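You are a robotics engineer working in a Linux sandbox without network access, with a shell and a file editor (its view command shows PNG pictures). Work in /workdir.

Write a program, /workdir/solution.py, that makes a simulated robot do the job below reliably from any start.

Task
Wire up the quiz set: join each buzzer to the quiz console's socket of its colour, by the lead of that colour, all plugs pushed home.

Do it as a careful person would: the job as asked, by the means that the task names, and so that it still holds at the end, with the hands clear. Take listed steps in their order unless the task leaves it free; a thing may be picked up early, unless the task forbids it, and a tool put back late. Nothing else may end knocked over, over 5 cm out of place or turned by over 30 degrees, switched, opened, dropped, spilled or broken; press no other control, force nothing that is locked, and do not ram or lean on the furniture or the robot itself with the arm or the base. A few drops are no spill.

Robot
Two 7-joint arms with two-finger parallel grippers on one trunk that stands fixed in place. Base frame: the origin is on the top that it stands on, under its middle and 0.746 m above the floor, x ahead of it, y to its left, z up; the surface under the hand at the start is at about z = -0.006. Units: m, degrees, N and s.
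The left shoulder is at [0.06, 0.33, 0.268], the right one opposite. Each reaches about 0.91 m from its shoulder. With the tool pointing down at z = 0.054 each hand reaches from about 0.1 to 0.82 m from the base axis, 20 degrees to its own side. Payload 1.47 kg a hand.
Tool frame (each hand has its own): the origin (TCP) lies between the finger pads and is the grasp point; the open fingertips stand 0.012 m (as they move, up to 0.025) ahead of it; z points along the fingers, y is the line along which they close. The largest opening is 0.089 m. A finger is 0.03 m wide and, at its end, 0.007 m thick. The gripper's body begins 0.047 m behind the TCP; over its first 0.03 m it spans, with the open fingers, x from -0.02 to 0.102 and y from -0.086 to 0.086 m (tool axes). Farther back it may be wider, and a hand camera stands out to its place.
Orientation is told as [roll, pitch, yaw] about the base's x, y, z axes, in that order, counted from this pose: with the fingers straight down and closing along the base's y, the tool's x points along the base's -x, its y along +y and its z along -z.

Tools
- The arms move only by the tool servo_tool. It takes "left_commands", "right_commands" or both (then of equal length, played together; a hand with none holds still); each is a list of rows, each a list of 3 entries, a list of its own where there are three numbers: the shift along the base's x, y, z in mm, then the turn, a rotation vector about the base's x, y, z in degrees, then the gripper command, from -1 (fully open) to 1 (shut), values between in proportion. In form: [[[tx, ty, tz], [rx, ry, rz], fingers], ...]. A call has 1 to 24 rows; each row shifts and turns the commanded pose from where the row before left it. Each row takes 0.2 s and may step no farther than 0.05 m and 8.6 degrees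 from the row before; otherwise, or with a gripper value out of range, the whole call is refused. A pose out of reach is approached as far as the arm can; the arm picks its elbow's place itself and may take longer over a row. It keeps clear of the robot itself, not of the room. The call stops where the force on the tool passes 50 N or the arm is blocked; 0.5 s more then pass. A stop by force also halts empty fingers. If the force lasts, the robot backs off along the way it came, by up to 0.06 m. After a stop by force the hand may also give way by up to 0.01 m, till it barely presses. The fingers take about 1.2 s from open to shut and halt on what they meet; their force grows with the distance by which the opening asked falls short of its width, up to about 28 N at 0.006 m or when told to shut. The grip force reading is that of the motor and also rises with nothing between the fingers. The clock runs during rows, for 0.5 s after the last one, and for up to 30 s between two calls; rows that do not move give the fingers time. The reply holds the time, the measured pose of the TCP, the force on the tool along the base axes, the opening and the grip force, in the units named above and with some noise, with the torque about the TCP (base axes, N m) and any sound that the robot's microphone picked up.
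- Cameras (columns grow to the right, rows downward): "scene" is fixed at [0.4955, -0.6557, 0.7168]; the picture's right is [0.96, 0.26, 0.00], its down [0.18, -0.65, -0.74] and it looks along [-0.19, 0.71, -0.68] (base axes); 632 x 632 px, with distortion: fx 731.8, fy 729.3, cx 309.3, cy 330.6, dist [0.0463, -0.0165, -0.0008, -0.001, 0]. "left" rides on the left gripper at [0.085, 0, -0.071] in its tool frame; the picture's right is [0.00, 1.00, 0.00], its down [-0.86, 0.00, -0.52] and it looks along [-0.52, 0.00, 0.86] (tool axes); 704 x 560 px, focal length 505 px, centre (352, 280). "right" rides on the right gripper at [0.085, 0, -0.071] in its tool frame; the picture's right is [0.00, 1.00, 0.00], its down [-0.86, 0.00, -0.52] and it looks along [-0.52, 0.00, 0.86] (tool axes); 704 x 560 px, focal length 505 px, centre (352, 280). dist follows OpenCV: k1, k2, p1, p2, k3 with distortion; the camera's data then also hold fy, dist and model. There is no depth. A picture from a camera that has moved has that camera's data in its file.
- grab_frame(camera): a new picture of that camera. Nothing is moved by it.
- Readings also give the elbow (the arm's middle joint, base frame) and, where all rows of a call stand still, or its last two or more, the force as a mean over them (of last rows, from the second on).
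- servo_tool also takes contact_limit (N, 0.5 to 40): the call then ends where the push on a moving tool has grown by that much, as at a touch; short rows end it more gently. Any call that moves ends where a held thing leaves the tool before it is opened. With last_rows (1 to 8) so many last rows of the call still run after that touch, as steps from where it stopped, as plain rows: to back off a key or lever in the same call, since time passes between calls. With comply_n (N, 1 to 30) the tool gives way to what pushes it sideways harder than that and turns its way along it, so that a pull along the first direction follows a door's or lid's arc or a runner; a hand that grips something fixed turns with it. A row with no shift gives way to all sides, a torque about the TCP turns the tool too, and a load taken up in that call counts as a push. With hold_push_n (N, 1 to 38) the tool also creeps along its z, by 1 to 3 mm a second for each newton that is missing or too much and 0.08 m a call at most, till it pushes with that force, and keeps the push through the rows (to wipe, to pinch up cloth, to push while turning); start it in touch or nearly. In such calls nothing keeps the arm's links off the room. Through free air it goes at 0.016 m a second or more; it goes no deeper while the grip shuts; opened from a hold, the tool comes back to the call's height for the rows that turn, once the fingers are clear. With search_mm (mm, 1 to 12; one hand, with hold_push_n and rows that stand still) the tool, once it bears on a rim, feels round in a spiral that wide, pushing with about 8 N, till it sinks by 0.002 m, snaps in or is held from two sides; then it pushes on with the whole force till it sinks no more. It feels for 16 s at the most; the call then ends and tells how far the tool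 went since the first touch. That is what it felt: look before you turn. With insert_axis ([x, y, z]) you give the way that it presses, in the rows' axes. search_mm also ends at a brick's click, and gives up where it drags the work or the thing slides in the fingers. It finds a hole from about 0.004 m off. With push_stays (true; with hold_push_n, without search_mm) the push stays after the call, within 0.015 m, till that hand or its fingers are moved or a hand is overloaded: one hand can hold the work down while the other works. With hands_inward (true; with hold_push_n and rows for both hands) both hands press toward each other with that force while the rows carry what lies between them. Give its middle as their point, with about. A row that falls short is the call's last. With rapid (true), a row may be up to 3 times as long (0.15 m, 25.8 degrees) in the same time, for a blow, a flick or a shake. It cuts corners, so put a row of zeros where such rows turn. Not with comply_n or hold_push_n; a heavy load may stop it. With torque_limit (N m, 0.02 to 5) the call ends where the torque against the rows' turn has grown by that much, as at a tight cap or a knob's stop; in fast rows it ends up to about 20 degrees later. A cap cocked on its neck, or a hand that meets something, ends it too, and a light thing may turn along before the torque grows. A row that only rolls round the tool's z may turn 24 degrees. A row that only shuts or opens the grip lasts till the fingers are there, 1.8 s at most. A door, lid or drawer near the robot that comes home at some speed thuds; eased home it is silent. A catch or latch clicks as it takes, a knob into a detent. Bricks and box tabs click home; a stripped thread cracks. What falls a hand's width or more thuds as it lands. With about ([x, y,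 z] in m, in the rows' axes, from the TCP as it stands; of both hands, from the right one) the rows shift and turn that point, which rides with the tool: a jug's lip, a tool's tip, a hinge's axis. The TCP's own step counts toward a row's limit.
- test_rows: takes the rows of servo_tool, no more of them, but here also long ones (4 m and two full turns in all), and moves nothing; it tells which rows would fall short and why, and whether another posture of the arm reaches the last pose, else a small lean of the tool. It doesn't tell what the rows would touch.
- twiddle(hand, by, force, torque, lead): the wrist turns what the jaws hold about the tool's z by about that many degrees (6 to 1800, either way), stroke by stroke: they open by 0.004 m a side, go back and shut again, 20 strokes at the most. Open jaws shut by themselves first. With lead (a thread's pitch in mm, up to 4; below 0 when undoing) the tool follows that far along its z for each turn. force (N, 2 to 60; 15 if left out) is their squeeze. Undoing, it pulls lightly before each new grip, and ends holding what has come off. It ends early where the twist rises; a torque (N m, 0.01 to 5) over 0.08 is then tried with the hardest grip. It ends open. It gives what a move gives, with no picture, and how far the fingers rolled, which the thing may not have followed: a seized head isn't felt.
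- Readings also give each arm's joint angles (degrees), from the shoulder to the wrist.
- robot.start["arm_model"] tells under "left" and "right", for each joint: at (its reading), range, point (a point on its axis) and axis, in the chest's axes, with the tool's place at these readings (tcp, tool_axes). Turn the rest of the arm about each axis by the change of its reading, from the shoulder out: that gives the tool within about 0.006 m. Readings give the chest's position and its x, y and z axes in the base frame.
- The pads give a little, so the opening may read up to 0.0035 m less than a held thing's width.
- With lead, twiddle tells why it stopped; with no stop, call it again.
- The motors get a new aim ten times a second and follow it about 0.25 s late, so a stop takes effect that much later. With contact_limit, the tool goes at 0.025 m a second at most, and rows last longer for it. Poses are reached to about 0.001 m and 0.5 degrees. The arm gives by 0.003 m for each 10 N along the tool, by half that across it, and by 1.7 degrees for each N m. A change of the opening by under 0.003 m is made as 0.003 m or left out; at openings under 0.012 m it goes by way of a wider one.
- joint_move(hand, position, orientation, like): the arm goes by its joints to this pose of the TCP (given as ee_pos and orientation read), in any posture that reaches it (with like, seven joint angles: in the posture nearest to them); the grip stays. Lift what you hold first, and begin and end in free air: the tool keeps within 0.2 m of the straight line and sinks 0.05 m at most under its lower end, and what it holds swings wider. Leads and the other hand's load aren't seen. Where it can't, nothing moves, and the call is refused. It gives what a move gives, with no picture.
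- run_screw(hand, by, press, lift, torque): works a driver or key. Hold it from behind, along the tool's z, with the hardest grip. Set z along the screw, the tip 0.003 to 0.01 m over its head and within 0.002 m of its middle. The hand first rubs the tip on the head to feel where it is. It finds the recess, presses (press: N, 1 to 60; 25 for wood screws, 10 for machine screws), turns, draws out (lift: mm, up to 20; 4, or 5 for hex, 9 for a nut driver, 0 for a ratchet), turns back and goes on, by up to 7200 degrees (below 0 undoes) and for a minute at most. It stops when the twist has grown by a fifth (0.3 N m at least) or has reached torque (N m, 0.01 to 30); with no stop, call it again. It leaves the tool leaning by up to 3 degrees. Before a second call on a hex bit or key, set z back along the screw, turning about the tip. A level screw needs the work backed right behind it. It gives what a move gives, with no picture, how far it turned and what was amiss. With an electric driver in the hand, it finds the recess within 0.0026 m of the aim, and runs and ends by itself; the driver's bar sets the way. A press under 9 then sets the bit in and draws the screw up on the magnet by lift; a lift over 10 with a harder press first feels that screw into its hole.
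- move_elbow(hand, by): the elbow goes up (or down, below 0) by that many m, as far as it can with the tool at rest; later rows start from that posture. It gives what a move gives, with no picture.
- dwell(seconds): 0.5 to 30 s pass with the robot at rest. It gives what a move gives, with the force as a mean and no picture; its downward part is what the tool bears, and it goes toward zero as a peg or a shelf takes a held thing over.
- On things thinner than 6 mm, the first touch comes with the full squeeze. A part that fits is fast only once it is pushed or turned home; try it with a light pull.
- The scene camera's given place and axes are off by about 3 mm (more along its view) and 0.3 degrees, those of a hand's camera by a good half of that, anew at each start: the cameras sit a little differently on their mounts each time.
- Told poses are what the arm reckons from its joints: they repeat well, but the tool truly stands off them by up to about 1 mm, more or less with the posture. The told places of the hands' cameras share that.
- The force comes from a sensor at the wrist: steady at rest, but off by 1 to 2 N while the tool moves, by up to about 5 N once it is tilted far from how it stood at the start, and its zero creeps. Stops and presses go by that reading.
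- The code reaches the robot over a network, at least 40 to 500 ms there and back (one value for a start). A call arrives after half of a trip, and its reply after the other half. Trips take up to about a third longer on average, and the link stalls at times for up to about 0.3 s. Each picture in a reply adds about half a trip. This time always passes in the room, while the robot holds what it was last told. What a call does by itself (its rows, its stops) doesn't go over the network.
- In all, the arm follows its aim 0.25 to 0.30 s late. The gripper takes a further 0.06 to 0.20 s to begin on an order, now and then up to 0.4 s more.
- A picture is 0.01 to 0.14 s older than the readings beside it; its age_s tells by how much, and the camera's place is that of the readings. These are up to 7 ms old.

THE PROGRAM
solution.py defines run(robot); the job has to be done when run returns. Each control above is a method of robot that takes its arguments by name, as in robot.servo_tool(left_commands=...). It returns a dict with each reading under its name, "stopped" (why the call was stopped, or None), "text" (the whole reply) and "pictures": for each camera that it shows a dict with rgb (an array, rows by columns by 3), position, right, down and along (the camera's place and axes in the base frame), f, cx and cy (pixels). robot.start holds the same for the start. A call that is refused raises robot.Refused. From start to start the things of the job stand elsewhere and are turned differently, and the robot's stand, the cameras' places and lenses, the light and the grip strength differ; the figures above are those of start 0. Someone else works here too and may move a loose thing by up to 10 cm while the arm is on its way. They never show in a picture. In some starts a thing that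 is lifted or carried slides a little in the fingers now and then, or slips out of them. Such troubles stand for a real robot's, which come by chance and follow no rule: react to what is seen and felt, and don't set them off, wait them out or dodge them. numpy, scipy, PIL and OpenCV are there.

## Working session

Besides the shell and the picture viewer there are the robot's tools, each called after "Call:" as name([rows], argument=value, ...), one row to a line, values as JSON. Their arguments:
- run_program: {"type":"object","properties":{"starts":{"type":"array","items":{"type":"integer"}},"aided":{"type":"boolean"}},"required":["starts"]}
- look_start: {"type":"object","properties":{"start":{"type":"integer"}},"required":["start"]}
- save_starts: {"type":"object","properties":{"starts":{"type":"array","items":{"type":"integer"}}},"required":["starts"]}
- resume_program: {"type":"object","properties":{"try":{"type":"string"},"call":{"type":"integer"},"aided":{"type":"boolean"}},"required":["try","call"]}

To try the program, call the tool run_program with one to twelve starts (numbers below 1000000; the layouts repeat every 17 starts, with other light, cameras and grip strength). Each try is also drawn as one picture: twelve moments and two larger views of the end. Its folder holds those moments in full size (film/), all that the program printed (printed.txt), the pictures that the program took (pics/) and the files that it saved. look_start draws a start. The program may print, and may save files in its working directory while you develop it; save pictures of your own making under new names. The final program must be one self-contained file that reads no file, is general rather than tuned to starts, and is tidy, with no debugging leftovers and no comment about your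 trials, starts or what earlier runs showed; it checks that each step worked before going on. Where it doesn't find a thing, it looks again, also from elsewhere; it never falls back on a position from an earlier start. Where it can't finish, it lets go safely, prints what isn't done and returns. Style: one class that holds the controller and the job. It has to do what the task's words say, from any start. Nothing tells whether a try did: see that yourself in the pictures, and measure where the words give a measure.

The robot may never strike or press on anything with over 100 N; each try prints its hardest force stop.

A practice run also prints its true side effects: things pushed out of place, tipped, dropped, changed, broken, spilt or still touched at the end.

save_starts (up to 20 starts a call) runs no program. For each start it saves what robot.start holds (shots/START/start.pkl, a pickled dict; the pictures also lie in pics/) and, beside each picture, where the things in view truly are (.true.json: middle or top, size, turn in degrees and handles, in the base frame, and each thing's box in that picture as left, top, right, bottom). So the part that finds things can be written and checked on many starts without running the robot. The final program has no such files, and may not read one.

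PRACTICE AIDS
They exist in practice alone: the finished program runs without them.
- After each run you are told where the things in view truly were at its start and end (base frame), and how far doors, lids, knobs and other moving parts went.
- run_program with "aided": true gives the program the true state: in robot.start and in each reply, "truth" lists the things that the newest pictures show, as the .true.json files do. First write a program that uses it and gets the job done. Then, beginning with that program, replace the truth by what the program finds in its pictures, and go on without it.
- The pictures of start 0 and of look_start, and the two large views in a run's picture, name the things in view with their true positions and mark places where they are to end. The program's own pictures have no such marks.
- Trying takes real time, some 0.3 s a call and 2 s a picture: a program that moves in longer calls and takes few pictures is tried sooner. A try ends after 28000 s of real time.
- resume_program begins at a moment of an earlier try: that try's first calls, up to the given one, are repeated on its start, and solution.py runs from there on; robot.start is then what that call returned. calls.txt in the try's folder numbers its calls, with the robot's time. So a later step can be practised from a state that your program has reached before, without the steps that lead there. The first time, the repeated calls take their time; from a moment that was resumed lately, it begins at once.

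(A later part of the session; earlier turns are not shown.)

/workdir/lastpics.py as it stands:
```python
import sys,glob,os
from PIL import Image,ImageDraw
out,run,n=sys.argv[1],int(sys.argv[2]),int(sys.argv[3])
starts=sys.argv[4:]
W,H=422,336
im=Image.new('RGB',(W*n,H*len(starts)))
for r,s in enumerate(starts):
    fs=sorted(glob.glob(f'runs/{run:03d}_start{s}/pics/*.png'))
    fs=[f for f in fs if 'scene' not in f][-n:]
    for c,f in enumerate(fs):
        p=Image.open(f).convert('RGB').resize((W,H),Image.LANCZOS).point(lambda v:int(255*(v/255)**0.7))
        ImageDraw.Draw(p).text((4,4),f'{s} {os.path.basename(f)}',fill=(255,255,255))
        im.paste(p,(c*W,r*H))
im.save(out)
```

```bash
cd /workdir && sed -n 1130,1420p solution.py
```

```text
        """What speaks against moving a plug before its mate, which might then roll too near an arm's column."""
        def room(each):
            return min(0.28, *(apart(each.front, shoulder) for shoulder in self.shoulder.values()))
        return sum(20 * max(0.0, room(plug) - room(mate)) for mate in self.plugs if mate.colour == plug.colour)

    def hold_poses(self, hand, spot, yaw, radius):
        """Poses that put the fingertips on the table round a spot: upright, then leaning to reach farther or nearer."""
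        outward = (spot.middle - self.shoulder[hand]) * [1, 1, 0]
        radial = unit(outward) * np.sign(np.linalg.norm(outward) - 0.3)
        lengthwise = heading(yaw) * np.sign(heading(yaw) @ radial)
        for lean, way in [(0.0, radial), *product(np.array([5, 10, 15, 20]) * DEG, (lengthwise, radial))]:
            pose = np.array([0, 0, 0, *(lean * np.cross(way, UP))[:2], yaw])
            axes = tool_axes(pose)
            lifted = (spot.opening / 2 + FINGER_PROFILE[0][0][1]) * abs(axes[2, 1])
            if lifted < 0.55 * radius:
                depth = FINGER_REACH - (spot.height - TIP_CLEARANCE - lifted - 0.015 * abs(axes[2, 0])) / np.cos(lean)
                pose[:3] = np.array([*spot.middle[:2], self.table + spot.height]) - depth * axes[:, 2]
                yield pose, lean

    def grasps(self, plug, hand, part, backwards=False):
        """The best way for a hand to take a part of a lead, for each winding of the wrist."""
        spots = [(spot.cost + self.mishaps(plug, hand, part, spot.middle), spot)
                 for spot in self.spots_to_hold(plug, part)]
        for cost, spot in sorted(spots, key=lambda each: each[0]):
            for pose, lean in self.hold_poses(hand, spot, spot.yaw + np.pi * backwards, RADII[part]):
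                ways = list(self.windings(hand, pose))
                if ways and self.collides(pose, spot.opening):
                    break
                if ways:
                    axes, front = tool_axes(pose), np.array([*plug.front[:2], self.table + BARREL_RADIUS * self.scale])
                    cost += 2 * lean + 0.3 * backwards + max(0.0, 1.6 - plug.sureness) + self.stranding(plug)
                    return [Record(plug=plug, hand=hand, part=part, pose=wound, socket=None, weight=1.0, lean=lean,
                                   middle=spot.middle, trail=spot.trail, opening=spot.opening, crowded=spot.crowded,
                                   front=self.as_seen(hand, (front - pose[:3]) @ axes), axis=heading(plug.yaw) @ axes,
                                   cost=cost + extra)
                            for wound, extra in ways]
        return []

    def aimed(self, grasp, socket, gap, roll):
        """The pose that holds the plug in line with a socket, with its tip that far before it."""
        way, axes = heading(socket.yaw), tool_axes([0, 0, 0, 0, 0, socket.yaw])
        axes = turn(way * roll) @ Rotation.align_vectors(way, axes @ grasp.axis)[0].as_matrix() @ axes
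        front = self.seen_place(socket, grasp.hand) - (PIN_LENGTH * self.scale + gap) * way
        pose = pose_of(front - axes @ grasp.front, axes)
        pose[5] = grasp.pose[5] + wrap(pose[5] - grasp.pose[5])
        return pose

    def way_in(self, grasp, socket):
        """The least roll about the plug's axis with which the arm reaches into a socket, and the cost."""
        rolls = [(abs(roll) + 0.6 * socket.missed.count((grasp.hand, roll)), roll)
                 for roll in np.arange(-35, 36, 7) * DEG]
        for cost, roll in sorted(rolls):
            strain = max(self.strain(grasp.hand, self.aimed(grasp, socket, gap, roll))
                         for gap in (STAND_OFF, -PIN_LENGTH - 0.004))
            if np.isfinite(strain):
                return roll, strain + cost
        return 0.0, np.inf

    def detour(self, plug, socket):
        """What it costs to bring this plug to this socket: the way, and the loose plugs its cord may fall on."""
        cost = apart(plug.front, socket.place)
        near, far = socket.place - np.outer((0.04, 0.11), heading(socket.yaw))
        cord = np.vstack([plug_line(plug, 1.0, -0.04, 0), near, far, plug_line(plug, 1.0, -0.13)])
        for other in self.plugs:
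            if other is not plug:
                gap = distance_to_line(plug_line(other, self.scale, PIN_LENGTH, 0, -BARREL_LENGTH), cord).min()
                cost += 0.35 * np.exp(-(gap / 0.025) ** 2)
        for mate, other in product(self.plugs, self.open_sockets(plug.colour)):
            if mate is not plug and mate.colour == plug.colour and other is not socket:
                cost += 0.5 * ((self.along_row(plug.front) > self.along_row(mate.front))
                               != (self.along_row(socket.place) > self.along_row(other.place)))
        return cost

    def plan(self, plugs, hands=HANDS):
        """The best grasp of one of these plugs; its socket is None where the plug must be moved first."""
        options = []
        for plug, hand in product(plugs, hands):
            for grasp, socket in product(self.grasps(plug, hand, "barrel"), self.open_sockets(plug.colour)):
                roll, cost = self.way_in(grasp, socket) if grasp.lean < 8 * DEG else (0.0, np.inf)
                cost += (grasp.cost + self.detour(plug, socket) + apart(socket.place, self.shoulder[hand])
                         + 0.3 * apart(plug.front, self.pose(hand)))
                options.append(Record(**{**vars(grasp), "socket": socket, "roll": roll, "cost": cost}))
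        if min((option.cost for option in options), default=np.inf) > REGRASP_COST:
            for plug, hand, part, backwards in product(plugs, hands, RADII, (False, True)):
                for grasp in self.grasps(plug, hand, part, backwards):
                    grasp.cost += REGRASP_COST + 0.2 * (part != "barrel") + apart(plug.front, self.shoulder[hand])
                    options.append(grasp)
        possible = [option for option in options if np.isfinite(option.cost)]
        return min(possible, key=lambda option: option.cost, default=None)

    def placings(self, grasp):
        """Ways to set a plug down or, by its cord, to drag it: (cost, its front, its yaw, the hand's pose)."""
        plug = grasp.plug
        yaws = [plug.yaw, *(self.row.yaw + np.array([0, -25, 25]) * DEG)] if grasp.trail < STIFF_CORD else []
        for along, ahead, yaw in product(np.arange(-0.39, 0.4, 0.03), np.arange(0.07, 0.29, 0.03), yaws):
            front, spin = self.row_point(along, ahead, BARREL_RADIUS * self.scale), wrap(yaw - plug.yaw)
            if 0.02 < apart(front, plug.front) < 0.3:
                position = placed(grasp.pose[:3] - plug.front, front, spin)
                tilt = placed([*grasp.pose[3:5], 0], 0, spin)
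                pushed = max(0.0, 0.05 + (front - plug.front) @ heading(plug.yaw)) * (grasp.part == "cord")
                yield (apart(front, plug.front) + 4 * pushed, front, yaw,
                       np.array([*position[:2], grasp.pose[2], *tilt[:2], grasp.pose[5] + spin]))
        for yaw, slide in product(np.arange(24) * 15 * DEG, (0.0, 0.03, 0.06, 0.1, 0.14)):
            shift = (plug.cord[0] - (grasp.trail + slide) * heading(yaw) - grasp.middle) * [1, 1, 0]
            front = plug.cord[0] + (BARREL_LENGTH + BOOT_LENGTH - slide) * heading(yaw)
            if grasp.part == "cord" and (self.row.origin - grasp.middle - shift) @ heading(self.row.yaw) > 0.06:
                pose = shifted(grasp.pose, shift)
                pose[5] += self.winding(grasp.hand, grasp.pose) - self.winding(grasp.hand, pose)
                yield 0.3 + 6 * max(0.0, 0.08 - slide), front, yaw, pose

    def pluggable(self, colour, front, yaw):
        """Whether a hand could take a plug that lay so straight to a socket."""
        plug = Record(colour=colour, front=front, yaw=yaw, sureness=2)
        plug.holds = {"barrel": [Record(cost=0, middle=plug_line(plug, self.scale, -0.02)[0], yaw=yaw,
                                        height=BARREL_RADIUS, trail=0.0, opening=0.03, crowded=False)]}
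        grasps = (grasp for hand in HANDS for grasp in self.grasps(plug, hand, "barrel") if not grasp.lean)
        return any(self.way_in(grasp, socket)[1] < np.inf for grasp in grasps for socket in self.open_sockets(colour))

    def resting_place(self, grasp):
        """A pose that leaves the plug in the open, if possible where a hand can take it to a socket."""
        plug, sockets = grasp.plug, [socket for socket in self.sockets.values() if socket.colour == grasp.plug.colour]
        around = block(np.arange(-0.055, 0.035, 0.004), np.arange(-0.028, 0.029, 0.004), (0,))
        lead = np.vstack([plug_line(plug, self.scale, 0.002), plug.cord[::2]])
        places, tether = [], min(CORD_LENGTH - 0.13, plug.length - grasp.trail)
        for cost, front, yaw, pose in self.placings(grasp):
            if all(apart(pose, socket.place) < tether for socket in sockets if socket.filled):
                points = placed(around, front, yaw)
                taken = sample(plug.view.things, project(plug.view, points), outside=0.05)
                taken[distance_to_line(points, lead) <= 0.01] = 0
                cost += (8 * taken.mean() + 0.1 * abs(wrap(yaw - self.row.yaw))
                         + 0.7 * min(apart(front, socket.place) for socket in sockets if not socket.filled))
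                places.append((cost, front, yaw, pose))
        reached = []
        for _, front, yaw, pose in sorted(places, key=lambda place: place[0]):
            if len(reached) < 120 and self.can_stand(grasp.hand, pose, 0.03):
                if self.pluggable(plug.colour, front, yaw):
                    return pose
                reached.append((apart(front, self.row_point(0, 0.12, 0)), pose))
        return min(reached, key=lambda each: each[0], default=(0, grasp.pose))[1]

    def lie(self, grasp):
        """The way from the fingers to the barrel of the plug that they draw along."""
        if grasp.part == "cord":
            return unit((plug_line(grasp.plug, self.scale, -BARREL_LENGTH)[0] - grasp.middle) * [1, 1, 0])
        return heading(grasp.plug.yaw) * (-1 if grasp.part == "pin" else 1)

    # ------------------------------------------------------------ handling

    def lower(self, hand, pose):
        """Comes down gently till the hand touches something near this pose; tells whether it did."""
        if not self.move(hand, shifted(pose, 0.016 * UP), pace=0.025):
            return False
        self.move(hand, shifted(pose, -0.008 * UP), pace=0.002, contact_limit=3)
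        return bool(self.state["stopped"])

    def pick(self, grasp):
        """Takes hold as planned; tells whether the right thing is between the fingers."""
        hand = grasp.hand
        self.opening[hand], self.picks, self.wavering = grasp.opening, self.picks + 1, 0
        if not (self.cross_over(hand, shifted(grasp.pose, 0.07 * UP)) and self.lower(hand, grasp.pose)):
            return False
        table = self.table + self.pose(hand)[2] + TIP_CLEARANCE - grasp.pose[2]
        early = table - self.felt_table.get(hand, self.table)
        if early > (0.003 if hand in self.felt_table and self.brushed_at != self.picks - 1 else 0.0055):
            self.brush_aside(grasp)
            return False
        if not grasp.lean:
            self.send(hand, [np.array([0, 0, TIP_CLEARANCE, 0, 0, 0])])
        grasp.width = self.set_fingers(hand, 0.0)
        if not -0.0035 < grasp.width - 2 * RADII[grasp.part] * self.scale < 0.002:
            return False
        grasp.front[2] += early
        grasp.pose = self.pose(hand)
        if not (grasp.lean or grasp.crowded) and (early < 0.001 or hand not in self.felt_table):
            self.felt_table[hand] = table
            self.table = min(self.felt_table.values())
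        return True

    def brush_aside(self, grasp):
        """Spreads the fingers, to roll away the cord that one of them has come down on."""
        self.brushed_at = self.picks
        if not self.collides(grasp.pose, grasp.opening + 0.024):
            self.opening[grasp.hand] = grasp.opening + 0.024
            self.send(grasp.hand, [np.array([0, 0, -0.0003, 0, 0, 0])] * 4)

    def holding(self, grasp):
        return self.state[grasp.hand + "_grip_width"] > 0.6 * grasp.width

    def let_go(self, hand):
        """Opens the fingers a little and draws them away."""
        self.set_fingers(hand, max(LOOSE_OPENING, self.opening[hand]))
        pose = self.pose(hand)
        clear = shifted(pose, -0.03 * tool_axes(pose)[:, 2])
        self.move(hand, clear, at_level(clear, max(clear[2], self.table + TRAVEL_HEIGHT)), pace=0.03)

    def rise_clear(self, hand, opening):
        """Lets go among the leads and rises slowly; one that clings to a finger is given slack, so that it drops."""
        opening = self.set_fingers(hand, max(opening, self.opening[hand]))
        for _ in range(4):
            start, unloaded = self.pose(hand), self.force(hand)
            goals = [at_level(start, self.table + height) for height in np.linspace(PARKING_HEIGHT, LOOKING_HEIGHT, 4)]
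            goal = next((pose for pose in goals if np.isfinite(self.strain(hand, pose))), goals[-1])
            if self.move(hand, goal, pace=0.01, contact_limit=5) or not self.state["stopped"]:
                return
            pull = (self.force(hand) - unloaded) * [1, 1, 0] + heading(self.row.yaw)
            goal = shifted(self.pose(hand), 0.08 * unit(pull))
            if not self.collides(goal, opening):
                self.move(hand, goal, pace=0.01, contact_limit=CORD_PULL)

    def overlaid(self, plug):
        """Whether a cord or a seated plug may lie over this plug's pin."""
        middle = plug_line(plug, self.scale, 0.011)[0]
        pin = plug_line(plug, self.scale, *np.linspace(0, PIN_LENGTH + 0.006, 8))
        seated = [socket.place - np.outer((0, 0.045), heading(socket.yaw)) for socket in self.filled_sockets()]
        return (crowding(plug, (), self.scale, middle, plug.yaw, 0.008, (0.008, 0.018, 0.028)) > 10
                or any(distance_to_line(pin, line).min() < 0.014 for line in seated))

    def dipped(self, pose, way, back, rise, dip):
        """A pose drawn back against a way and up, with what points along that way dipped."""
        tipped = pose_of(pose[:3] - back * way + rise * UP, turn(np.cross(UP, way) * dip) @ tool_axes(pose))
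        tipped[5] = pose[5] + wrap(tipped[5] - pose[5])
        return tipped

    def draw_out(self, grasp):
        """Slides what is held out from under whatever lies on it."""
        hand, way, stops = grasp.hand, self.lie(grasp), []
        for back, rise, dip in ((0.015, 0.005, 0), (0.03, 0.010, 6), (0.045, 0.014, 12), (0.06, 0.035, 18)):
            dips = (dip * DEG, 0.0) if grasp.part == "barrel" else (0.0,)
            poses = [self.dipped(grasp.pose, way, back, rise, each) for each in dips]
            poses = [pose for pose in poses if self.can_stand(hand, pose, grasp.width)]
            if not poses:
                break
            stops.append(poses[0])
        if stops and not self.move(hand, *stops, pace=0.008, contact_limit=CORD_PULL) and self.holding(grasp):
            self.move(hand, stops[0], pace=0.008)

    def shed(self, grasp):
        """Draws the held plug back with its pin dipped, so that a cord on the pin slides off."""
        hand, way = grasp.hand, heading(grasp.socket.yaw)
        start = self.aimed(grasp, grasp.socket, STAND_OFF, grasp.roll)
        for dip, back in product(np.array([55, 40, 25]) * DEG, (0.1, 0.05, 0.0)):
            stops = [self.dipped(start, way, 0.3 * back, 0.07, 0), self.dipped(start, way, 0.3 * back, 0.1, dip),
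                     self.dipped(start, way, back, 0.08, dip), self.dipped(start, way, back, 0.1, 0)]
            if all(np.isfinite(self.strain(hand, stop)) for stop in stops):
                return self.move(hand, *stops, pace=0.02, contact_limit=CORD_PULL)
        return True

    def lay_down(self, grasp):
        """Puts what is held where it is easier to take, or short of there if its cord holds it back."""
        hand, start, goal = grasp.hand, self.pose(grasp.hand), self.resting_place(grasp)
        height = max(start[2], goal[2] + 0.04)
        if not self.move(hand, at_level(start, height), at_level(goal, height), pace=0.02, contact_limit=CORD_PULL):
            start = self.pose(hand)
            goal = at_level(0.8 * start + 0.2 * grasp.pose, grasp.pose[2])
            if self.collides(goal, 0.03):
                goal = grasp.pose
            self.move(hand, at_level(goal, start[2]), pace=0.02, contact_limit=CORD_PULL)
        if self.holding(grasp):
            self.lower(hand, goal)
        self.rise_clear(hand, grasp.opening)

    def free_pin(self, grasp):
        """How much of a held plug's pin stands out beyond the fingers."""
        corners = np.array([(-0.015, 0, FINGER_REACH), (-0.015, 0, -0.018)])
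        return PIN_LENGTH * self.scale - max(0.0, *((corners - grasp.front) @ grasp.axis))

    def check_grip(self, grasp):
        """Measures how the plug sits in the fingers; tells whether that will do, and whether a cord is on its pin."""
        view, pose, dip = self.picture(grasp.hand), self.pose(grasp.hand), np.arcsin(grasp.axis[2])
        front, dip, sureness = fit_held(view, grasp.plug.colour, pose, grasp.front, dip, self.scale)
        as_expected = np.linalg.norm((front - grasp.front)[::2]) < 0.004
        if sureness < (0.1 if as_expected else 0.25):
            return True, False
        grasp.front, grasp.axis = front, held_axes(dip + 0.5 * DEG)
        self.seen_middle[grasp.hand] = front[1]
        fit = -18 * DEG < dip < 28 * DEG and front[0] > -0.036 and self.free_pin(grasp) > 0.013
        return fit, cord_on_pin(view, pose, front, dip, self.scale)

    def press(self, hand, way, limit, reach, unloaded):
        """Pushes straight, giving way to the sides, up to a force, a depth or just past a snap; then eases off."""
        start, told, aside = self.pose(hand)[:3], np.zeros(3), np.zeros(3)
        force = np.zeros(3)
        for _ in range(40):
            push = -force @ way
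            if self.snapped:
                limit = min(limit, max(GRIP_PUSH - 2, push + 5))
            if push > limit or (self.pose(hand)[:3] - start) @ way > reach:
                break
            aside = 0.5 * aside + 0.00025 * (force + push * way)
            step = aside + way * np.clip(0.0003 * (limit + 3 - push), 0.001, 0.0025)
            if self.send(hand, [np.append(step, np.zeros(3)), np.zeros(6)]):
```

```bash
cd /workdir && sed -n 1420,1690p solution.py
```

```text
            if self.send(hand, [np.append(step, np.zeros(3)), np.zeros(6)]):
                told = told + step
            elif "left the tool" in self.state["stopped"]:
                told = self.pose(hand)[:3] - start
            else:
                return
            if "short by" in self.state["text"] or np.linalg.norm(self.pose(hand)[:3] - start - told) > 0.04:
                break
            force = self.force(hand) - unloaded
        self.send(hand, [np.append(0.45 * (self.pose(hand)[:3] - start - told), np.zeros(3))] * 2)

    def push_in(self, grasp):
        """Feels the held plug into its socket and presses it on; tells whether it went well in."""
        hand, socket = grasp.hand, grasp.socket
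        way, mouth = heading(socket.yaw), self.aimed(grasp, socket, 0.0, grasp.roll)
        self.settle(hand, shifted(mouth, -0.005 * way))
        unloaded, self.snapped = self.force(hand), False
        self.move(hand, shifted(mouth, 0.01 * way), pace=0.002, contact_limit=5)
        if (self.pose(hand) - mouth)[:3] @ way < 0.006:
            self.send(hand, [np.zeros(6)] * 8, hold_push_n=10, search_mm=5, insert_axis=way.tolist())
        depth, *aside = (self.pose(hand) - mouth)[:3] @ turn(UP * socket.yaw)
        if not self.snapped and (depth < 0.005 or np.linalg.norm(aside) > 0.007 or not self.holding(grasp)):
            return False
        self.press(hand, way, GRIP_PUSH, self.free_pin(grasp) + 0.004 - depth, unloaded)
        return self.snapped or (self.pose(hand) - mouth)[:3] @ way > min(0.014, self.free_pin(grasp) - 0.004)

    def approach(self, grasp):
        """Brings the held plug before its socket, with another roll if need be; tells whether it is there."""
        for _ in range(3):
            grasp.roll, cost = self.way_in(grasp, grasp.socket)
            if np.isinf(cost) or not self.holding(grasp):
                return False
            goal = self.aimed(grasp, grasp.socket, STAND_OFF, grasp.roll)
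            if self.travel(grasp.hand, goal, pace=0.025, contact_limit=CORD_PULL):
                return self.holding(grasp)
            if self.holding(grasp):
                grasp.socket.missed.append((grasp.hand, grasp.roll))
            if self.state["stopped"]:
                break
        return False

    def plug_in(self, grasp):
        """Carries a held plug to its socket and pushes it home; tells whether it is in."""
        hand, socket = grasp.hand, grasp.socket
        ready, sheds, pushes = self.approach(grasp), 0, 0
        self.snapped = False
        while ready and pushes < 2:
            fit, hooked = self.check_grip(grasp)
            if not fit:
                break
            if hooked and sheds < 2:
                sheds += 1
                ready = self.shed(grasp) and self.approach(grasp)
            elif self.push_in(grasp) or not self.holding(grasp):
                return self.leave_plug(grasp)
            else:
                pushes += 1
                self.move(hand, self.aimed(grasp, socket, STAND_OFF, grasp.roll), pace=0.01, rest=1)
                ready = self.holding(grasp)
        if not self.holding(grasp):
            return self.leave_plug(grasp)
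        self.lay_down(grasp)
        return False

    def leave_plug(self, grasp):
        """Lets go; tells whether the plug has stayed in a socket, which is looked at unless it snapped."""
        hand, snapped, pose = grasp.hand, self.snapped, self.pose(grasp.hand)
        sockets = [socket for socket in self.open_sockets(grasp.plug.colour) if apart(socket.place, pose) < 0.065]
        self.let_go(hand)
        for socket in sockets:
            socket.filled, socket.snapped, socket.pressed = True, snapped, False
            if not snapped:
                self.make_sure(socket, self.read_table(self.picture(hand)))
        return any(socket.filled for socket in sockets)

    def straddle(self, socket, gap, behind):
        """Brings open fingers round the plug in a socket, that far behind its front; gives the grasp if it can."""
        options, before = [], np.array([*(socket.place - 0.05 * heading(socket.yaw)), 0, 0, wrap(socket.yaw)])
        for hand, turns in product(HANDS, (-1, 0, 1)):
            option = Record(hand=hand, pose=before + [0, 0, 0, 0, 0, 2 * np.pi * turns], socket=socket, part="barrel",
                            front=self.as_seen(hand, [-behind, 0, FINGER_REACH - 0.0065]), axis=held_axes(0.0),
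                            opening=LOOSE_OPENING)
            option.roll, option.cost = self.way_in(option, socket)
            option.cost += (0.3 * (hand not in socket.seen) + apart(socket.place, self.pose(hand))
                            + 0.05 * abs(option.pose[5] - self.pose(hand)[5]))
            options.append(option)
        grasp = min(options, key=lambda option: option.cost)
        if np.isinf(grasp.cost):
            return None
        pose = self.aimed(grasp, socket, gap - PIN_LENGTH * self.scale, grasp.roll)
        self.opening[grasp.hand] = grasp.opening
        if self.travel(grasp.hand, pose, pace=0.03) and self.settle(grasp.hand, pose):
            return grasp
        socket.missed.append((grasp.hand, grasp.roll))
        self.let_go(grasp.hand)
        return None

    def push_from_behind(self, socket, gap):
        """Presses a plug home by the back of its barrel, with the fingers loosely round its boot."""
        if grasp := self.straddle(socket, gap, BARREL_LENGTH * self.scale + 0.019):
            hand, way, loose = grasp.hand, heading(socket.yaw), 0.0087 * self.scale
            if self.set_fingers(hand, loose) > loose + 0.003:
                self.set_fingers(hand, grasp.opening)
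                self.settle(hand, shifted(self.pose(hand), -0.004 * way))
                self.set_fingers(hand, loose)
            self.snapped = False
            self.press(hand, way, HARD_PUSH, gap + 0.013, self.force(hand))
            socket.snapped, socket.pressed = socket.snapped or self.snapped, True
            self.let_go(hand)

    def plug_in_afresh(self, socket, gap, view):
        """Pulls out a plug that is barely in or won't go home, frees its pin and pushes it in again."""
        socket.pulls += 1
        if grasp := self.straddle(socket, gap, 0.023):
            hand, way = grasp.hand, heading(socket.yaw)
            grasp.width = self.set_fingers(hand, 0.0)
            socket.filled, self.snapped = grasp.width > BARREL_RADIUS, False
            if socket.filled:
                self.press(hand, -way, HARD_PUSH, PIN_LENGTH * self.scale + 0.005 - gap, self.force(hand))
            if not (socket.filled and self.holding(grasp)) or (socket.place - self.pose(hand)[:3]) @ way < 0.05:
                self.let_go(hand)
                return
            socket.filled = False
            drop = UP * (BARREL_RADIUS - SOCKET_HEIGHT) * self.scale
            grasp.plug = Record(colour=socket.colour, front=socket.place - 0.1 * way + drop, yaw=socket.yaw, view=view,
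                                length=CORD_LENGTH)
            grasp.plug.cord = plug_line(grasp.plug, self.scale, -0.04, -0.07, -0.1)
            grasp.middle, grasp.trail = grasp.plug.front, 0.0
            grasp.pose = shifted(self.aimed(grasp, socket, 0.1 - PIN_LENGTH * self.scale, grasp.roll), drop)
            self.move(hand, self.aimed(grasp, socket, STAND_OFF, grasp.roll), pace=0.01)
            if socket.pressed:
                self.shed(grasp)
            self.plug_in(grasp)

    def make_sure(self, socket, view):
        """Looks whether a socket's plug is home, and takes the next step toward that if it isn't."""
        gap = seat_gap(view, socket, self.seen_place(socket, view.hand), self.scale)
        socket.checked = False
        if gap is None:
            socket.doubts += 1
            empty = any(colour == socket.colour and apart(place, socket.place) < 0.015
                        for colour, place, _ in find_discs(view, view.table))
            if empty or (socket.doubts > 2 and not socket.snapped):
                socket.filled, socket.doubts = False, 0
            socket.checked = socket.doubts > 2
        elif gap < SEAT_TOLERANCE * (socket.snapped + socket.pressed) and (socket.snapped or socket.pressed):
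            socket.checked = True
        elif (gap < 0.016 and not socket.pressed) or socket.pulls > 2:
            self.push_from_behind(socket, max(gap, 0.0))
        else:
            self.plug_in_afresh(socket, gap, view)

    def inspect(self, slant):
        """Looks at all the plugs that are taken to be in; tells whether each one was home."""
        sockets = sorted(self.filled_sockets(), key=lambda socket: self.along_row(socket.place))
        for _, group in groupby(sockets, key=lambda socket: socket.box == "console" or socket.colour):
            group = list(group)
            for view in self.look_at([np.mean([socket.place for socket in group], axis=0)], 0.22, slant):
                self.read_table(view)
                for socket in group:
                    self.make_sure(socket, view)
        return all(socket.checked for socket in sockets)

    def sight_goal(self, grasp):
        """Lets the hand that is to do the plugging see the socket with its own camera."""
        if grasp.socket and grasp.hand not in {*grasp.socket.seen, *grasp.socket.looked}:
            grasp.socket.looked.add(grasp.hand)
            self.sight_sockets(grasp.socket.place, [grasp.hand])

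    def confirmed(self, grasp):
        """Looks at a chosen grasp from close by; gives it as it is seen there, or None if that calls for a new plan."""
        view, plug = self.look_from(grasp.hand, at_level(grasp.pose, self.table + LOOKING_HEIGHT), 0.06), grasp.plug
        near = [new for new in self.note_plugs(view) if same_plug(new, plug)]
        if grasp.part == "cord" and not (near and len(near[0].cord) > grasp.trail / 0.005 + 3):
            near = [cord_anew(plug, view, grasp.middle)]
        fresh = self.plan(near, [grasp.hand])
        if fresh and (self.wavering > 2 or (apart(fresh.pose, grasp.pose) < 0.07 and fresh.cost < grasp.cost + 0.8
                                            and abs(fresh.pose[5] - grasp.pose[5]) < 40 * DEG)):
            return fresh
        plug.holds[grasp.part], grasp.weight = [], 0.2
        self.setbacks.append(grasp)
        self.wavering += 1
        return None

    def step(self, grasp):
        """Carries out a grasp, if it stands a closer look, and what is to follow it."""
        hand, colour, done = grasp.hand, grasp.plug.colour, False
        self.sight_goal(grasp)
        if not (grasp := self.confirmed(grasp)):
            return
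        self.sight_goal(grasp)
        if not self.pick(grasp):
            self.rise_clear(hand, grasp.opening)
        else:
            if grasp.trail < STIFF_CORD and (grasp.part != "barrel" or grasp.crowded or self.overlaid(grasp.plug)):
                self.draw_out(grasp)
            if grasp.socket:
                done = self.plug_in(grasp)
            else:
                self.lay_down(grasp)
        self.plugs = [plug for plug in self.plugs if plug.colour != colour
                      or (grasp.part != "cord" and apart(plug.front, grasp.plug.front) > 0.012)]
        if done:
            self.setbacks = [each for each in self.setbacks if each.plug.colour != colour]
        else:
            self.setbacks.append(grasp)
            self.note_plugs(self.look_from(hand, self.pose(hand), FULL_OPENING))

    def plug_in_loose_plugs(self):
        """Goes on till all sockets are filled or no more can be done."""
        blind = 0
        while self.open_sockets() and self.tries_left and blind < 4:
            self.tries_left -= 1
            grasp = self.plan(self.plugs)
            if len(self.plugs) < len(self.open_sockets()) and not (grasp and grasp.cost < REGRASP_COST):
                self.survey(thorough=blind == 2)
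                grasp = self.plan(self.plugs)
            if not grasp or grasp.crowded:
                self.look_along_cords()
                grasp = self.plan(self.plugs)
            if not grasp or grasp.crowded:
                grasp = self.plan(self.plugs + list(self.follow_cords()))
            if grasp:
                blind = 0
                self.step(grasp)
            else:
                blind, self.plugs = blind + 1, []

    def withdraw(self):
        """Sets down whatever a hand still holds and takes both hands clear of the work."""
        for hand in HANDS:
            if self.opening[hand] < 0.02:
                self.move(hand, at_level(self.pose(hand), self.table + FINGER_REACH), pace=0.004, contact_limit=3)
                self.rise_clear(hand, LOOSE_OPENING)
            self.park(hand)

    def wire_up(self):
        """Plugs in and inspects by turns, till all the plugs are seen to be home."""
        for slant in np.array([30, 40, 22] * 2) * DEG:
            try:
                self.plug_in_loose_plugs()
                if self.inspect(slant) and not self.open_sockets():
                    return
            except self.robot.Refused as refusal:
                print("A move was refused:", refusal)
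                self.withdraw()

    def run(self):
        """The whole job; however it ends, the hands let go and what is left undone is told."""
        try:
            self.find_row()
            self.find_sockets()
            self.wire_up()
        except Exception as trouble:
            print("Stopped early:", trouble)
        with suppress(self.robot.Refused):
            self.withdraw()
        undone = [f"{colour} lead at the {box}" for colour, box in product(COLOURS, ("buzzer", "console"))
                  if not getattr(self.sockets.get((colour, box)), "checked", False)]
        print("Not seen to be home: " + ", ".join(undone) if undone else "All eight plugs are home.")


def run(robot):
    QuizWiring(robot).run()
```

Call:
run_program(starts=[1083,1084,1085,1086,1087,1088,1089,1090,1091,1092,1093,1094], aided=false)

```text
start 1083: the program ran to its end; ended at 600 s after 342 calls; force stops 0; side effects: none; picture: runs/031_start1083/film.png
truly, at the start (base frame, m): yellow lead middle [0.272, 0.19, 0.003]; yellow plug middle [0.414, 0.196, 0.006], turned -76.0 degrees; yellow plug middle [0.374, 0.26, 0.006], turned -70.0 degrees; red lead middle [0.278, 0.101, 0.003]; red plug middle [0.349, 0.006, 0.006], turned -125.0 degrees; red plug middle [0.411, 0.042, 0.006], turned -125.0 degrees; blue lead middle [0.322, -0.186, 0.002]; blue plug middle [0.379, -0.077, 0.006], turned -41.0 degrees; blue plug middle [0.444, -0.114, 0.006], turned -44.0 degrees; green lead middle [0.305, -0.385, 0.002]; green plug middle [0.425, -0.3, 0.006], turned -71.0 degrees; green plug middle [0.421, -0.377, 0.006], turned -61.0 degrees
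truly, at the end (base frame, m): yellow lead middle [0.348, 0.132, 0.01]; yellow plug middle [0.476, 0.051, 0.028], turned -91.0 degrees; yellow plug middle [0.476, 0.179, 0.028], turned -90.0 degrees; red lead middle [0.36, 0.161, 0.011]; red plug middle [0.475, 0.003, 0.028], turned -91.0 degrees; red plug middle [0.477, 0.314, 0.028], turned -90.0 degrees; blue lead middle [0.357, -0.195, 0.011]; blue plug middle [0.475, -0.045, 0.028], turned -90.0 degrees; blue plug middle [0.472, -0.356, 0.028], turned -91.0 degrees; green lead middle [0.344, -0.159, 0.01]; green plug middle [0.474, -0.092, 0.028], turned -90.0 degrees; green plug middle [0.472, -0.221, 0.028], turned -90.0 degrees
All eight plugs are home.

start 1084: the program ran to its end; ended at 542 s after 305 calls; force stops 0; side effects: none; picture: runs/031_start1084/film.png
truly, at the start (base frame, m): yellow lead middle [0.251, 0.203, -0.002]; yellow plug middle [0.372, 0.256, 0.001], turned -52.0 degrees; yellow plug middle [0.329, 0.311, 0.001], turned -51.0 degrees; red lead middle [0.205, 0.113, -0.003]; red plug middle [0.318, 0.044, 0.001], turned -106.0 degrees; red plug middle [0.336, 0.112, 0.001], turned -106.0 degrees; blue lead middle [0.206, -0.091, -0.004]; blue plug middle [0.356, -0.058, 0.001], turned -87.0 degrees; blue plug middle [0.313, -0.151, 0.001], turned -102.0 degrees; green lead middle [0.235, -0.284, -0.004]; green plug middle [0.339, -0.264, 0.001], turned -100.0 degrees; green plug middle [0.383, -0.324, 0.001], turned -97.0 degrees
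truly, at the end (base frame, m): yellow lead middle [0.323, 0.163, 0.004]; yellow plug middle [0.456, 0.092, 0.022], turned -85.0 degrees; yellow plug middle [0.444, 0.221, 0.022], turned -85.0 degrees; red lead middle [0.332, 0.19, 0.004]; red plug middle [0.46, 0.045, 0.022], turned -86.0 degrees; red plug middle [0.433, 0.355, 0.022], turned -85.0 degrees; blue lead middle [0.36, -0.161, 0.005]; blue plug middle [0.464, -0.002, 0.022], turned -85.0 degrees; green lead middle [0.344, -0.133, 0.004]
All eight plugs are home.

start 1085: the program ran to its end; ended at 634 s after 314 calls; force stops 0; side effects: none; picture: runs/031_start1085/film.png
truly, at the start (base frame, m): yellow lead middle [0.332, 0.441, -0.006]; yellow plug middle [0.375, 0.289, -0.002], turned -165.0 degrees; yellow plug middle [0.379, 0.369, -0.002], turned 178.0 degrees; red lead middle [0.3, 0.144, -0.004]; red plug middle [0.426, 0.058, -0.002], turned -112.0 degrees; red plug middle [0.435, 0.193, -0.002], turned -84.0 degrees; blue lead middle [0.26, 0.035, -0.006]; blue plug middle [0.403, 0.002, -0.002], turned -102.0 degrees; blue plug middle [0.326, -0.082, -0.002], turned -141.0 degrees; green lead middle [0.142, -0.183, -0.006]; green plug middle [0.296, -0.184, -0.002], turned -94.0 degrees; green plug middle [0.234, -0.209, -0.002], turned -85.0 degrees
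truly, at the end (base frame, m): yellow lead middle [0.351, 0.213, 0.001]; yellow plug middle [0.487, 0.259, 0.019], turned -97.0 degrees; red lead middle [0.368, 0.243, 0.002]; red plug middle [0.502, 0.393, 0.019], turned -97.0 degrees; blue lead middle [0.336, -0.082, 0.008]; blue plug middle [0.424, -0.273, 0.019], turned -97.0 degrees; green lead middle [0.347, -0.089, 0.007]; green plug middle [0.44, -0.139, 0.019], turned -97.0 degrees; green plug middle [0.456, -0.011, 0.019], turned -97.0 degrees
All eight plugs are home.

start 1086: the program ran to its end; ended at 830 s after 419 calls; force stops 0; side effects: none; picture: runs/031_start1086/film.png
truly, at the start (base frame, m): yellow lead middle [0.262, 0.358, -0.003]; yellow plug middle [0.348, 0.29, 0.001], turned -120.0 degrees; yellow plug middle [0.38, 0.289, 0.001], turned -124.0 degrees; red lead middle [0.332, 0.051, -0.003]; red plug middle [0.443, -0.076, 0.001], turned -127.0 degrees; red plug middle [0.416, 0.025, 0.001], turned -149.0 degrees; blue lead middle [0.252, -0.158, -0.003]; blue plug middle [0.325, -0.086, 0.001], turned -72.0 degrees; blue plug middle [0.389, -0.105, 0.001], turned -55.0 degrees; green lead middle [0.256, -0.372, -0.003]; green plug middle [0.319, -0.329, 0.001], turned -101.0 degrees; green plug middle [0.411, -0.335, 0.001], turned -67.0 degrees
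truly, at the end (base frame, m): yellow lead middle [0.377, 0.054, 0.025]; yellow plug middle [0.462, 0.049, 0.022], turned -84.0 degrees; yellow plug middle [0.448, 0.179, 0.022], turned -84.0 degrees; red lead middle [0.38, 0.11, 0.017]; red plug middle [0.434, 0.313, 0.022], turned -84.0 degrees; red plug middle [0.467, 0.003, 0.022], turned -84.0 degrees; blue lead middle [0.39, -0.161, 0.016]; blue plug middle [0.471, -0.043, 0.022], turned -84.0 degrees; blue plug middle [0.501, -0.353, 0.022], turned -85.0 degrees; green lead middle [0.384, -0.188, 0.009]; green plug middle [0.487, -0.219, 0.022], turned -84.0 degrees; green plug middle [0.476, -0.089, 0.022], turned -84.0 degrees
All eight plugs are home.

start 1087: the program ran to its end; ended at 655 s after 327 calls; force stops 0; side effects: none; picture: runs/031_start1087/film.png
truly, at the start (base frame, m): yellow lead middle [0.219, 0.207, -0.007]; yellow plug middle [0.358, 0.196, -0.003], turned -77.0 degrees; yellow plug middle [0.327, 0.255, -0.003], turned -87.0 degrees; red lead middle [0.271, 0.013, -0.006]; red plug middle [0.404, 0.011, -0.003], turned -75.0 degrees; red plug middle [0.385, 0.079, -0.003], turned -75.0 degrees; blue lead middle [0.213, -0.102, -0.007]; blue plug middle [0.344, -0.075, -0.002], turned -95.0 degrees; blue plug middle [0.339, -0.147, -0.003], turned -96.0 degrees; green lead middle [0.291, -0.319, -0.007]; green plug middle [0.422, -0.298, -0.003], turned -97.0 degrees; green plug middle [0.415, -0.39, -0.003], turned -106.0 degrees
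truly, at the end (base frame, m): yellow lead middle [0.318, 0.162, 0.001]; yellow plug middle [0.451, 0.095, 0.019], turned -88.0 degrees; yellow plug middle [0.446, 0.223, 0.019], turned -88.0 degrees; red lead middle [0.353, 0.163, 0.005]; red plug middle [0.452, 0.047, 0.019], turned -88.0 degrees; red plug middle [0.442, 0.358, 0.019], turned -88.0 degrees; blue lead middle [0.352, -0.134, 0.0]; blue plug middle [0.454, -0.001, 0.019], turned -88.0 degrees; blue plug middle [0.463, -0.312, 0.019], turned -89.0 degrees; green lead middle [0.328, -0.112, 0.001]
All eight plugs are home.

start 1088: the program ran to its end; ended at 795 s after 416 calls; force stops 0; side effects: none; picture: runs/031_start1088/film.png
truly, at the start (base frame, m): yellow lead middle [0.247, 0.342, -0.004]; yellow plug middle [0.351, 0.408, 0.001], turned -93.0 degrees; red lead middle [0.338, 0.21, -0.004]; red plug middle [0.461, 0.197, 0.001], turned -89.0 degrees; red plug middle [0.484, 0.216, 0.001], turned -92.0 degrees; blue lead middle [0.215, 0.04, -0.001]; blue plug middle [0.35, 0.103, 0.001], turned -76.0 degrees; blue plug middle [0.319, 0.047, 0.001], turned -68.0 degrees; green lead middle [0.25, -0.051, -0.003]; green plug middle [0.405, -0.118, 0.001], turned -111.0 degrees; green plug middle [0.31, -0.119, 0.001], turned -120.0 degrees
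truly, at the end (base frame, m): yellow lead middle [0.361, 0.229, 0.003]; yellow plug middle [0.492, 0.17, 0.022], turned -93.0 degrees; yellow plug middle [0.497, 0.299, 0.022], turned -93.0 degrees; red lead middle [0.376, 0.284, 0.006]; red plug middle [0.49, 0.123, 0.022], turned -93.0 degrees; red plug middle [0.503, 0.434, 0.022], turned -93.0 degrees; blue lead middle [0.365, -0.075, 0.006]; blue plug middle [0.488, 0.075, 0.022], turned -92.0 degrees; green lead middle [0.373, -0.066, 0.004]; green plug middle [0.486, 0.028, 0.022], turned -92.0 degrees
All eight plugs are home.

start 1089: the program ran to its end; ended at 616 s after 353 calls; force stops 0; side effects: none; picture: runs/031_start1089/film.png
truly, at the start (base frame, m): yellow lead middle [0.727, 0.207, -0.004]; yellow plug middle [0.667, 0.12, 0.001], turned -174.0 degrees; yellow plug middle [0.758, 0.04, 0.001], turned -172.0 degrees; red lead middle [0.429, 0.122, -0.003]; red plug middle [0.445, -0.011, 0.001], turned -158.0 degrees; red plug middle [0.51, 0.018, 0.001], turned -156.0 degrees; blue lead middle [0.295, 0.11, -0.003]; blue plug middle [0.382, 0.018, 0.001], turned -155.0 degrees; blue plug middle [0.328, -0.019, 0.001], turned -150.0 degrees; green lead middle [0.187, 0.157, -0.002]; green plug middle [0.18, 0.043, 0.001], turned 141.0 degrees; green plug middle [0.136, 0.031, 0.001], turned 178.0 degrees
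truly, at the end (base frame, m): yellow lead middle [0.575, 0.049, 0.005]; yellow plug middle [0.516, -0.087, 0.022], turned -175.0 degrees; yellow plug middle [0.645, -0.075, 0.022], turned -175.0 degrees; red lead middle [0.573, 0.004, 0.011]; red plug middle [0.469, -0.091, 0.022], turned -175.0 degrees; red plug middle [0.779, -0.063, 0.022], turned -174.0 degrees; blue lead middle [0.298, -0.035, 0.016]; blue plug middle [0.112, -0.12, 0.022], turned -175.0 degrees; blue plug middle [0.422, -0.095, 0.022], turned -175.0 degrees; green lead middle [0.305, 0.025, 0.003]; green plug middle [0.375, -0.099, 0.022], turned -175.0 degrees; green plug middle [0.246, -0.108, 0.022], turned -175.0 degrees
All eight plugs are home.

start 1090: the program ran to its end; ended at 755 s after 385 calls; force stops 0; side effects: none; picture: runs/031_start1090/film.png
truly, at the start (base frame, m): yellow lead middle [0.238, 0.098, -0.004]; yellow plug middle [0.32, 0.118, 0.0], turned -28.0 degrees; yellow plug middle [0.364, 0.216, 0.0], turned -45.0 degrees; red lead middle [0.264, -0.022, -0.001]; red plug middle [0.341, 0.014, 0.0], turned -49.0 degrees; red plug middle [0.401, 0.081, 0.0], turned -45.0 degrees; blue lead middle [0.269, -0.1, -0.004]; blue plug middle [0.395, -0.048, 0.0], turned -74.0 degrees; blue plug middle [0.403, -0.127, 0.0], turned -84.0 degrees; green lead middle [0.26, -0.266, -0.004]; green plug middle [0.386, -0.277, 0.0], turned -124.0 degrees; green plug middle [0.377, -0.357, 0.0], turned -105.0 degrees
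truly, at the end (base frame, m): yellow lead middle [0.313, 0.098, 0.004]; yellow plug middle [0.44, 0.155, 0.023], turned -85.0 degrees; red lead middle [0.323, 0.121, 0.006]; red plug middle [0.429, 0.29, 0.023], turned -85.0 degrees; blue lead middle [0.354, -0.222, 0.006]; blue plug middle [0.483, -0.378, 0.023], turned -86.0 degrees; green lead middle [0.357, -0.168, 0.01]
All eight plugs are home.

start 1091: the program ran to its end; ended at 687 s after 366 calls; force stops 0; side effects: none; picture: runs/031_start1091/film.png
truly, at the start (base frame, m): yellow lead middle [0.245, 0.313, -0.006]; yellow plug middle [0.402, 0.274, -0.001], turned -84.0 degrees; yellow plug middle [0.348, 0.354, -0.001], turned -97.0 degrees; red lead middle [0.233, 0.107, -0.006]; red plug middle [0.347, 0.03, -0.001], turned -105.0 degrees; red plug middle [0.363, 0.104, -0.001], turned -114.0 degrees; blue lead middle [0.224, -0.023, -0.004]; blue plug middle [0.362, -0.021, -0.001], turned -104.0 degrees; blue plug middle [0.335, -0.047, -0.001], turned -87.0 degrees; green lead middle [0.241, -0.33, -0.006]; green plug middle [0.387, -0.276, -0.001], turned -88.0 degrees; green plug middle [0.358, -0.383, -0.001], turned -80.0 degrees
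truly, at the end (base frame, m): yellow lead middle [0.293, 0.154, 0.003]; yellow plug middle [0.427, 0.199, 0.022], turned -93.0 degrees; red lead middle [0.307, 0.182, 0.003]; red plug middle [0.419, 0.025, 0.022], turned -93.0 degrees; red plug middle [0.433, 0.333, 0.022], turned -93.0 degrees; blue lead middle [0.291, -0.173, 0.003]; blue plug middle [0.416, -0.027, 0.022], turned -92.0 degrees; blue plug middle [0.403, -0.336, 0.022], turned -93.0 degrees; green lead middle [0.277, -0.132, 0.003]; green plug middle [0.414, -0.078, 0.022], turned -92.0 degrees; green plug middle [0.409, -0.201, 0.022], turned -93.0 degrees
All eight plugs are home.

start 1092: the program ran to its end; ended at 785 s after 429 calls; force stops 0; side effects: none; picture: runs/031_start1092/film.png
truly, at the start (base frame, m): yellow lead middle [0.162, 0.154, -0.007]; yellow plug middle [0.289, 0.119, -0.002], turned -94.0 degrees; yellow plug middle [0.28, 0.194, -0.002], turned -94.0 degrees; red lead middle [0.334, -0.012, -0.007]; red plug middle [0.444, -0.083, -0.002], turned -111.0 degrees; red plug middle [0.469, -0.018, -0.002], turned -110.0 degrees; blue lead middle [0.236, -0.295, -0.007]; blue plug middle [0.343, -0.277, -0.002], turned -99.0 degrees; blue plug middle [0.373, -0.304, -0.002], turned -83.0 degrees; green lead middle [0.267, -0.533, -0.007]; green plug middle [0.396, -0.423, -0.002], turned -65.0 degrees; green plug middle [0.364, -0.528, -0.002], turned -42.0 degrees
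truly, at the end (base frame, m): yellow lead middle [0.355, 0.0, 0.002]; yellow plug middle [0.476, -0.077, 0.019], turned -95.0 degrees; yellow plug middle [0.486, 0.052, 0.019], turned -95.0 degrees; red lead middle [0.37, 0.037, 0.0]; red plug middle [0.472, -0.124, 0.019], turned -95.0 degrees; red plug middle [0.498, 0.186, 0.019], turned -95.0 degrees; blue lead middle [0.34, -0.314, 0.0]; blue plug middle [0.468, -0.171, 0.019], turned -94.0 degrees; blue plug middle [0.441, -0.481, 0.019], turned -95.0 degrees; green lead middle [0.331, -0.247, 0.001]; green plug middle [0.464, -0.218, 0.019], turned -95.0 degrees; green plug middle [0.452, -0.347, 0.019], turned -95.0 degrees
All eight plugs are home.

start 1093: the program ran to its end; ended at 660 s after 367 calls; force stops 0; side effects: none; picture: runs/031_start1093/film.png
truly, at the start (base frame, m): yellow lead middle [0.27, 0.429, 0.002]; yellow plug middle [0.389, 0.309, 0.007], turned -128.0 degrees; yellow plug middle [0.344, 0.406, 0.007], turned -145.0 degrees; red lead middle [0.239, 0.158, 0.004]; red plug middle [0.363, 0.154, 0.007], turned -70.0 degrees; red plug middle [0.362, 0.189, 0.007], turned -88.0 degrees; blue lead middle [0.241, 0.02, 0.002]; blue plug middle [0.377, 0.056, 0.007], turned -87.0 degrees; blue plug middle [0.364, -0.065, 0.007], turned -96.0 degrees; green lead middle [0.219, -0.164, 0.002]; green plug middle [0.305, -0.131, 0.007], turned -94.0 degrees; green plug middle [0.374, -0.14, 0.007], turned -64.0 degrees
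truly, at the end (base frame, m): yellow lead middle [0.332, 0.232, 0.011]; yellow plug middle [0.453, 0.149, 0.029], turned -96.0 degrees; yellow plug middle [0.466, 0.275, 0.029], turned -96.0 degrees; red lead middle [0.346, 0.268, 0.011]; red plug middle [0.48, 0.409, 0.029], turned -96.0 degrees; blue lead middle [0.308, -0.087, 0.014]; green lead middle [0.323, -0.058, 0.012]
All eight plugs are home.

start 1094: the program ran to its end; ended at 905 s after 460 calls; force stops 0; side effects: none; picture: runs/031_start1094/film.png
truly, at the start (base frame, m): yellow lead middle [0.777, -0.038, -0.003]; yellow plug middle [0.806, -0.194, 0.002], turned -140.0 degrees; yellow plug middle [0.858, -0.111, 0.002], turned -160.0 degrees; red lead middle [0.636, 0.01, -0.002]; red plug middle [0.591, -0.115, 0.002], turned 175.0 degrees; red plug middle [0.661, -0.122, 0.002], turned 176.0 degrees; blue lead middle [0.496, 0.025, -0.001]; blue plug middle [0.517, -0.062, 0.002], turned 153.0 degrees; blue plug middle [0.462, -0.13, 0.002], turned 174.0 degrees; green lead middle [0.206, 0.124, -0.003]; green plug middle [0.235, -0.027, 0.002], turned -175.0 degrees; green plug middle [0.134, 0.015, 0.002], turned 161.0 degrees
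truly, at the end (base frame, m): yellow lead middle [0.66, -0.106, 0.013]; yellow plug middle [0.58, -0.2, 0.023], turned 175.0 degrees; yellow plug middle [0.707, -0.211, 0.023], turned -5.0 degrees; red lead middle [0.701, -0.094, 0.006]; red plug middle [0.532, -0.196, 0.023], turned 174.0 degrees; red plug middle [0.842, -0.223, 0.023], turned 175.0 degrees; blue lead middle [0.331, -0.067, 0.009]; blue plug middle [0.484, -0.191, 0.023], turned 175.0 degrees; blue plug middle [0.175, -0.162, 0.023], turned 175.0 degrees; green lead middle [0.398, -0.05, 0.006]; green plug middle [0.436, -0.187, 0.023], turned 175.0 degrees; green plug middle [0.309, -0.175, 0.023], turned 175.0 degrees
All eight plugs are home.
```

```bash
cd /workdir; python3 lastpics.py view/g1.png 31 5 1084 1085 1087 1088; python3 lastpics.py view/g2.png 31 5 1090 1091 1093 1094; cat runs/03[01]_*/calls.txt | awk '{$1="";$2="";print}' | sort | uniq -c | sort -rn | head; cmp solution.py runs/031_start1094/solution.py && cmp solution.py runs/030_start1071/solution.py && echo same; grep -nE "open\(|pickle|truth|imwrite|\.save\(|sleep" solution.py; grep -n "print(" solution.py
```

```text
   7374   s servo_tool
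   1057   s grab_frame
    125   s move_elbow
      6   s joint_move
same
1664:                print("A move was refused:", refusal)
1674:            print("Stopped early:", trouble)
1679:        print("Not seen to be home: " + ", ".join(undone) if undone else "All eight plugs are home.")
```

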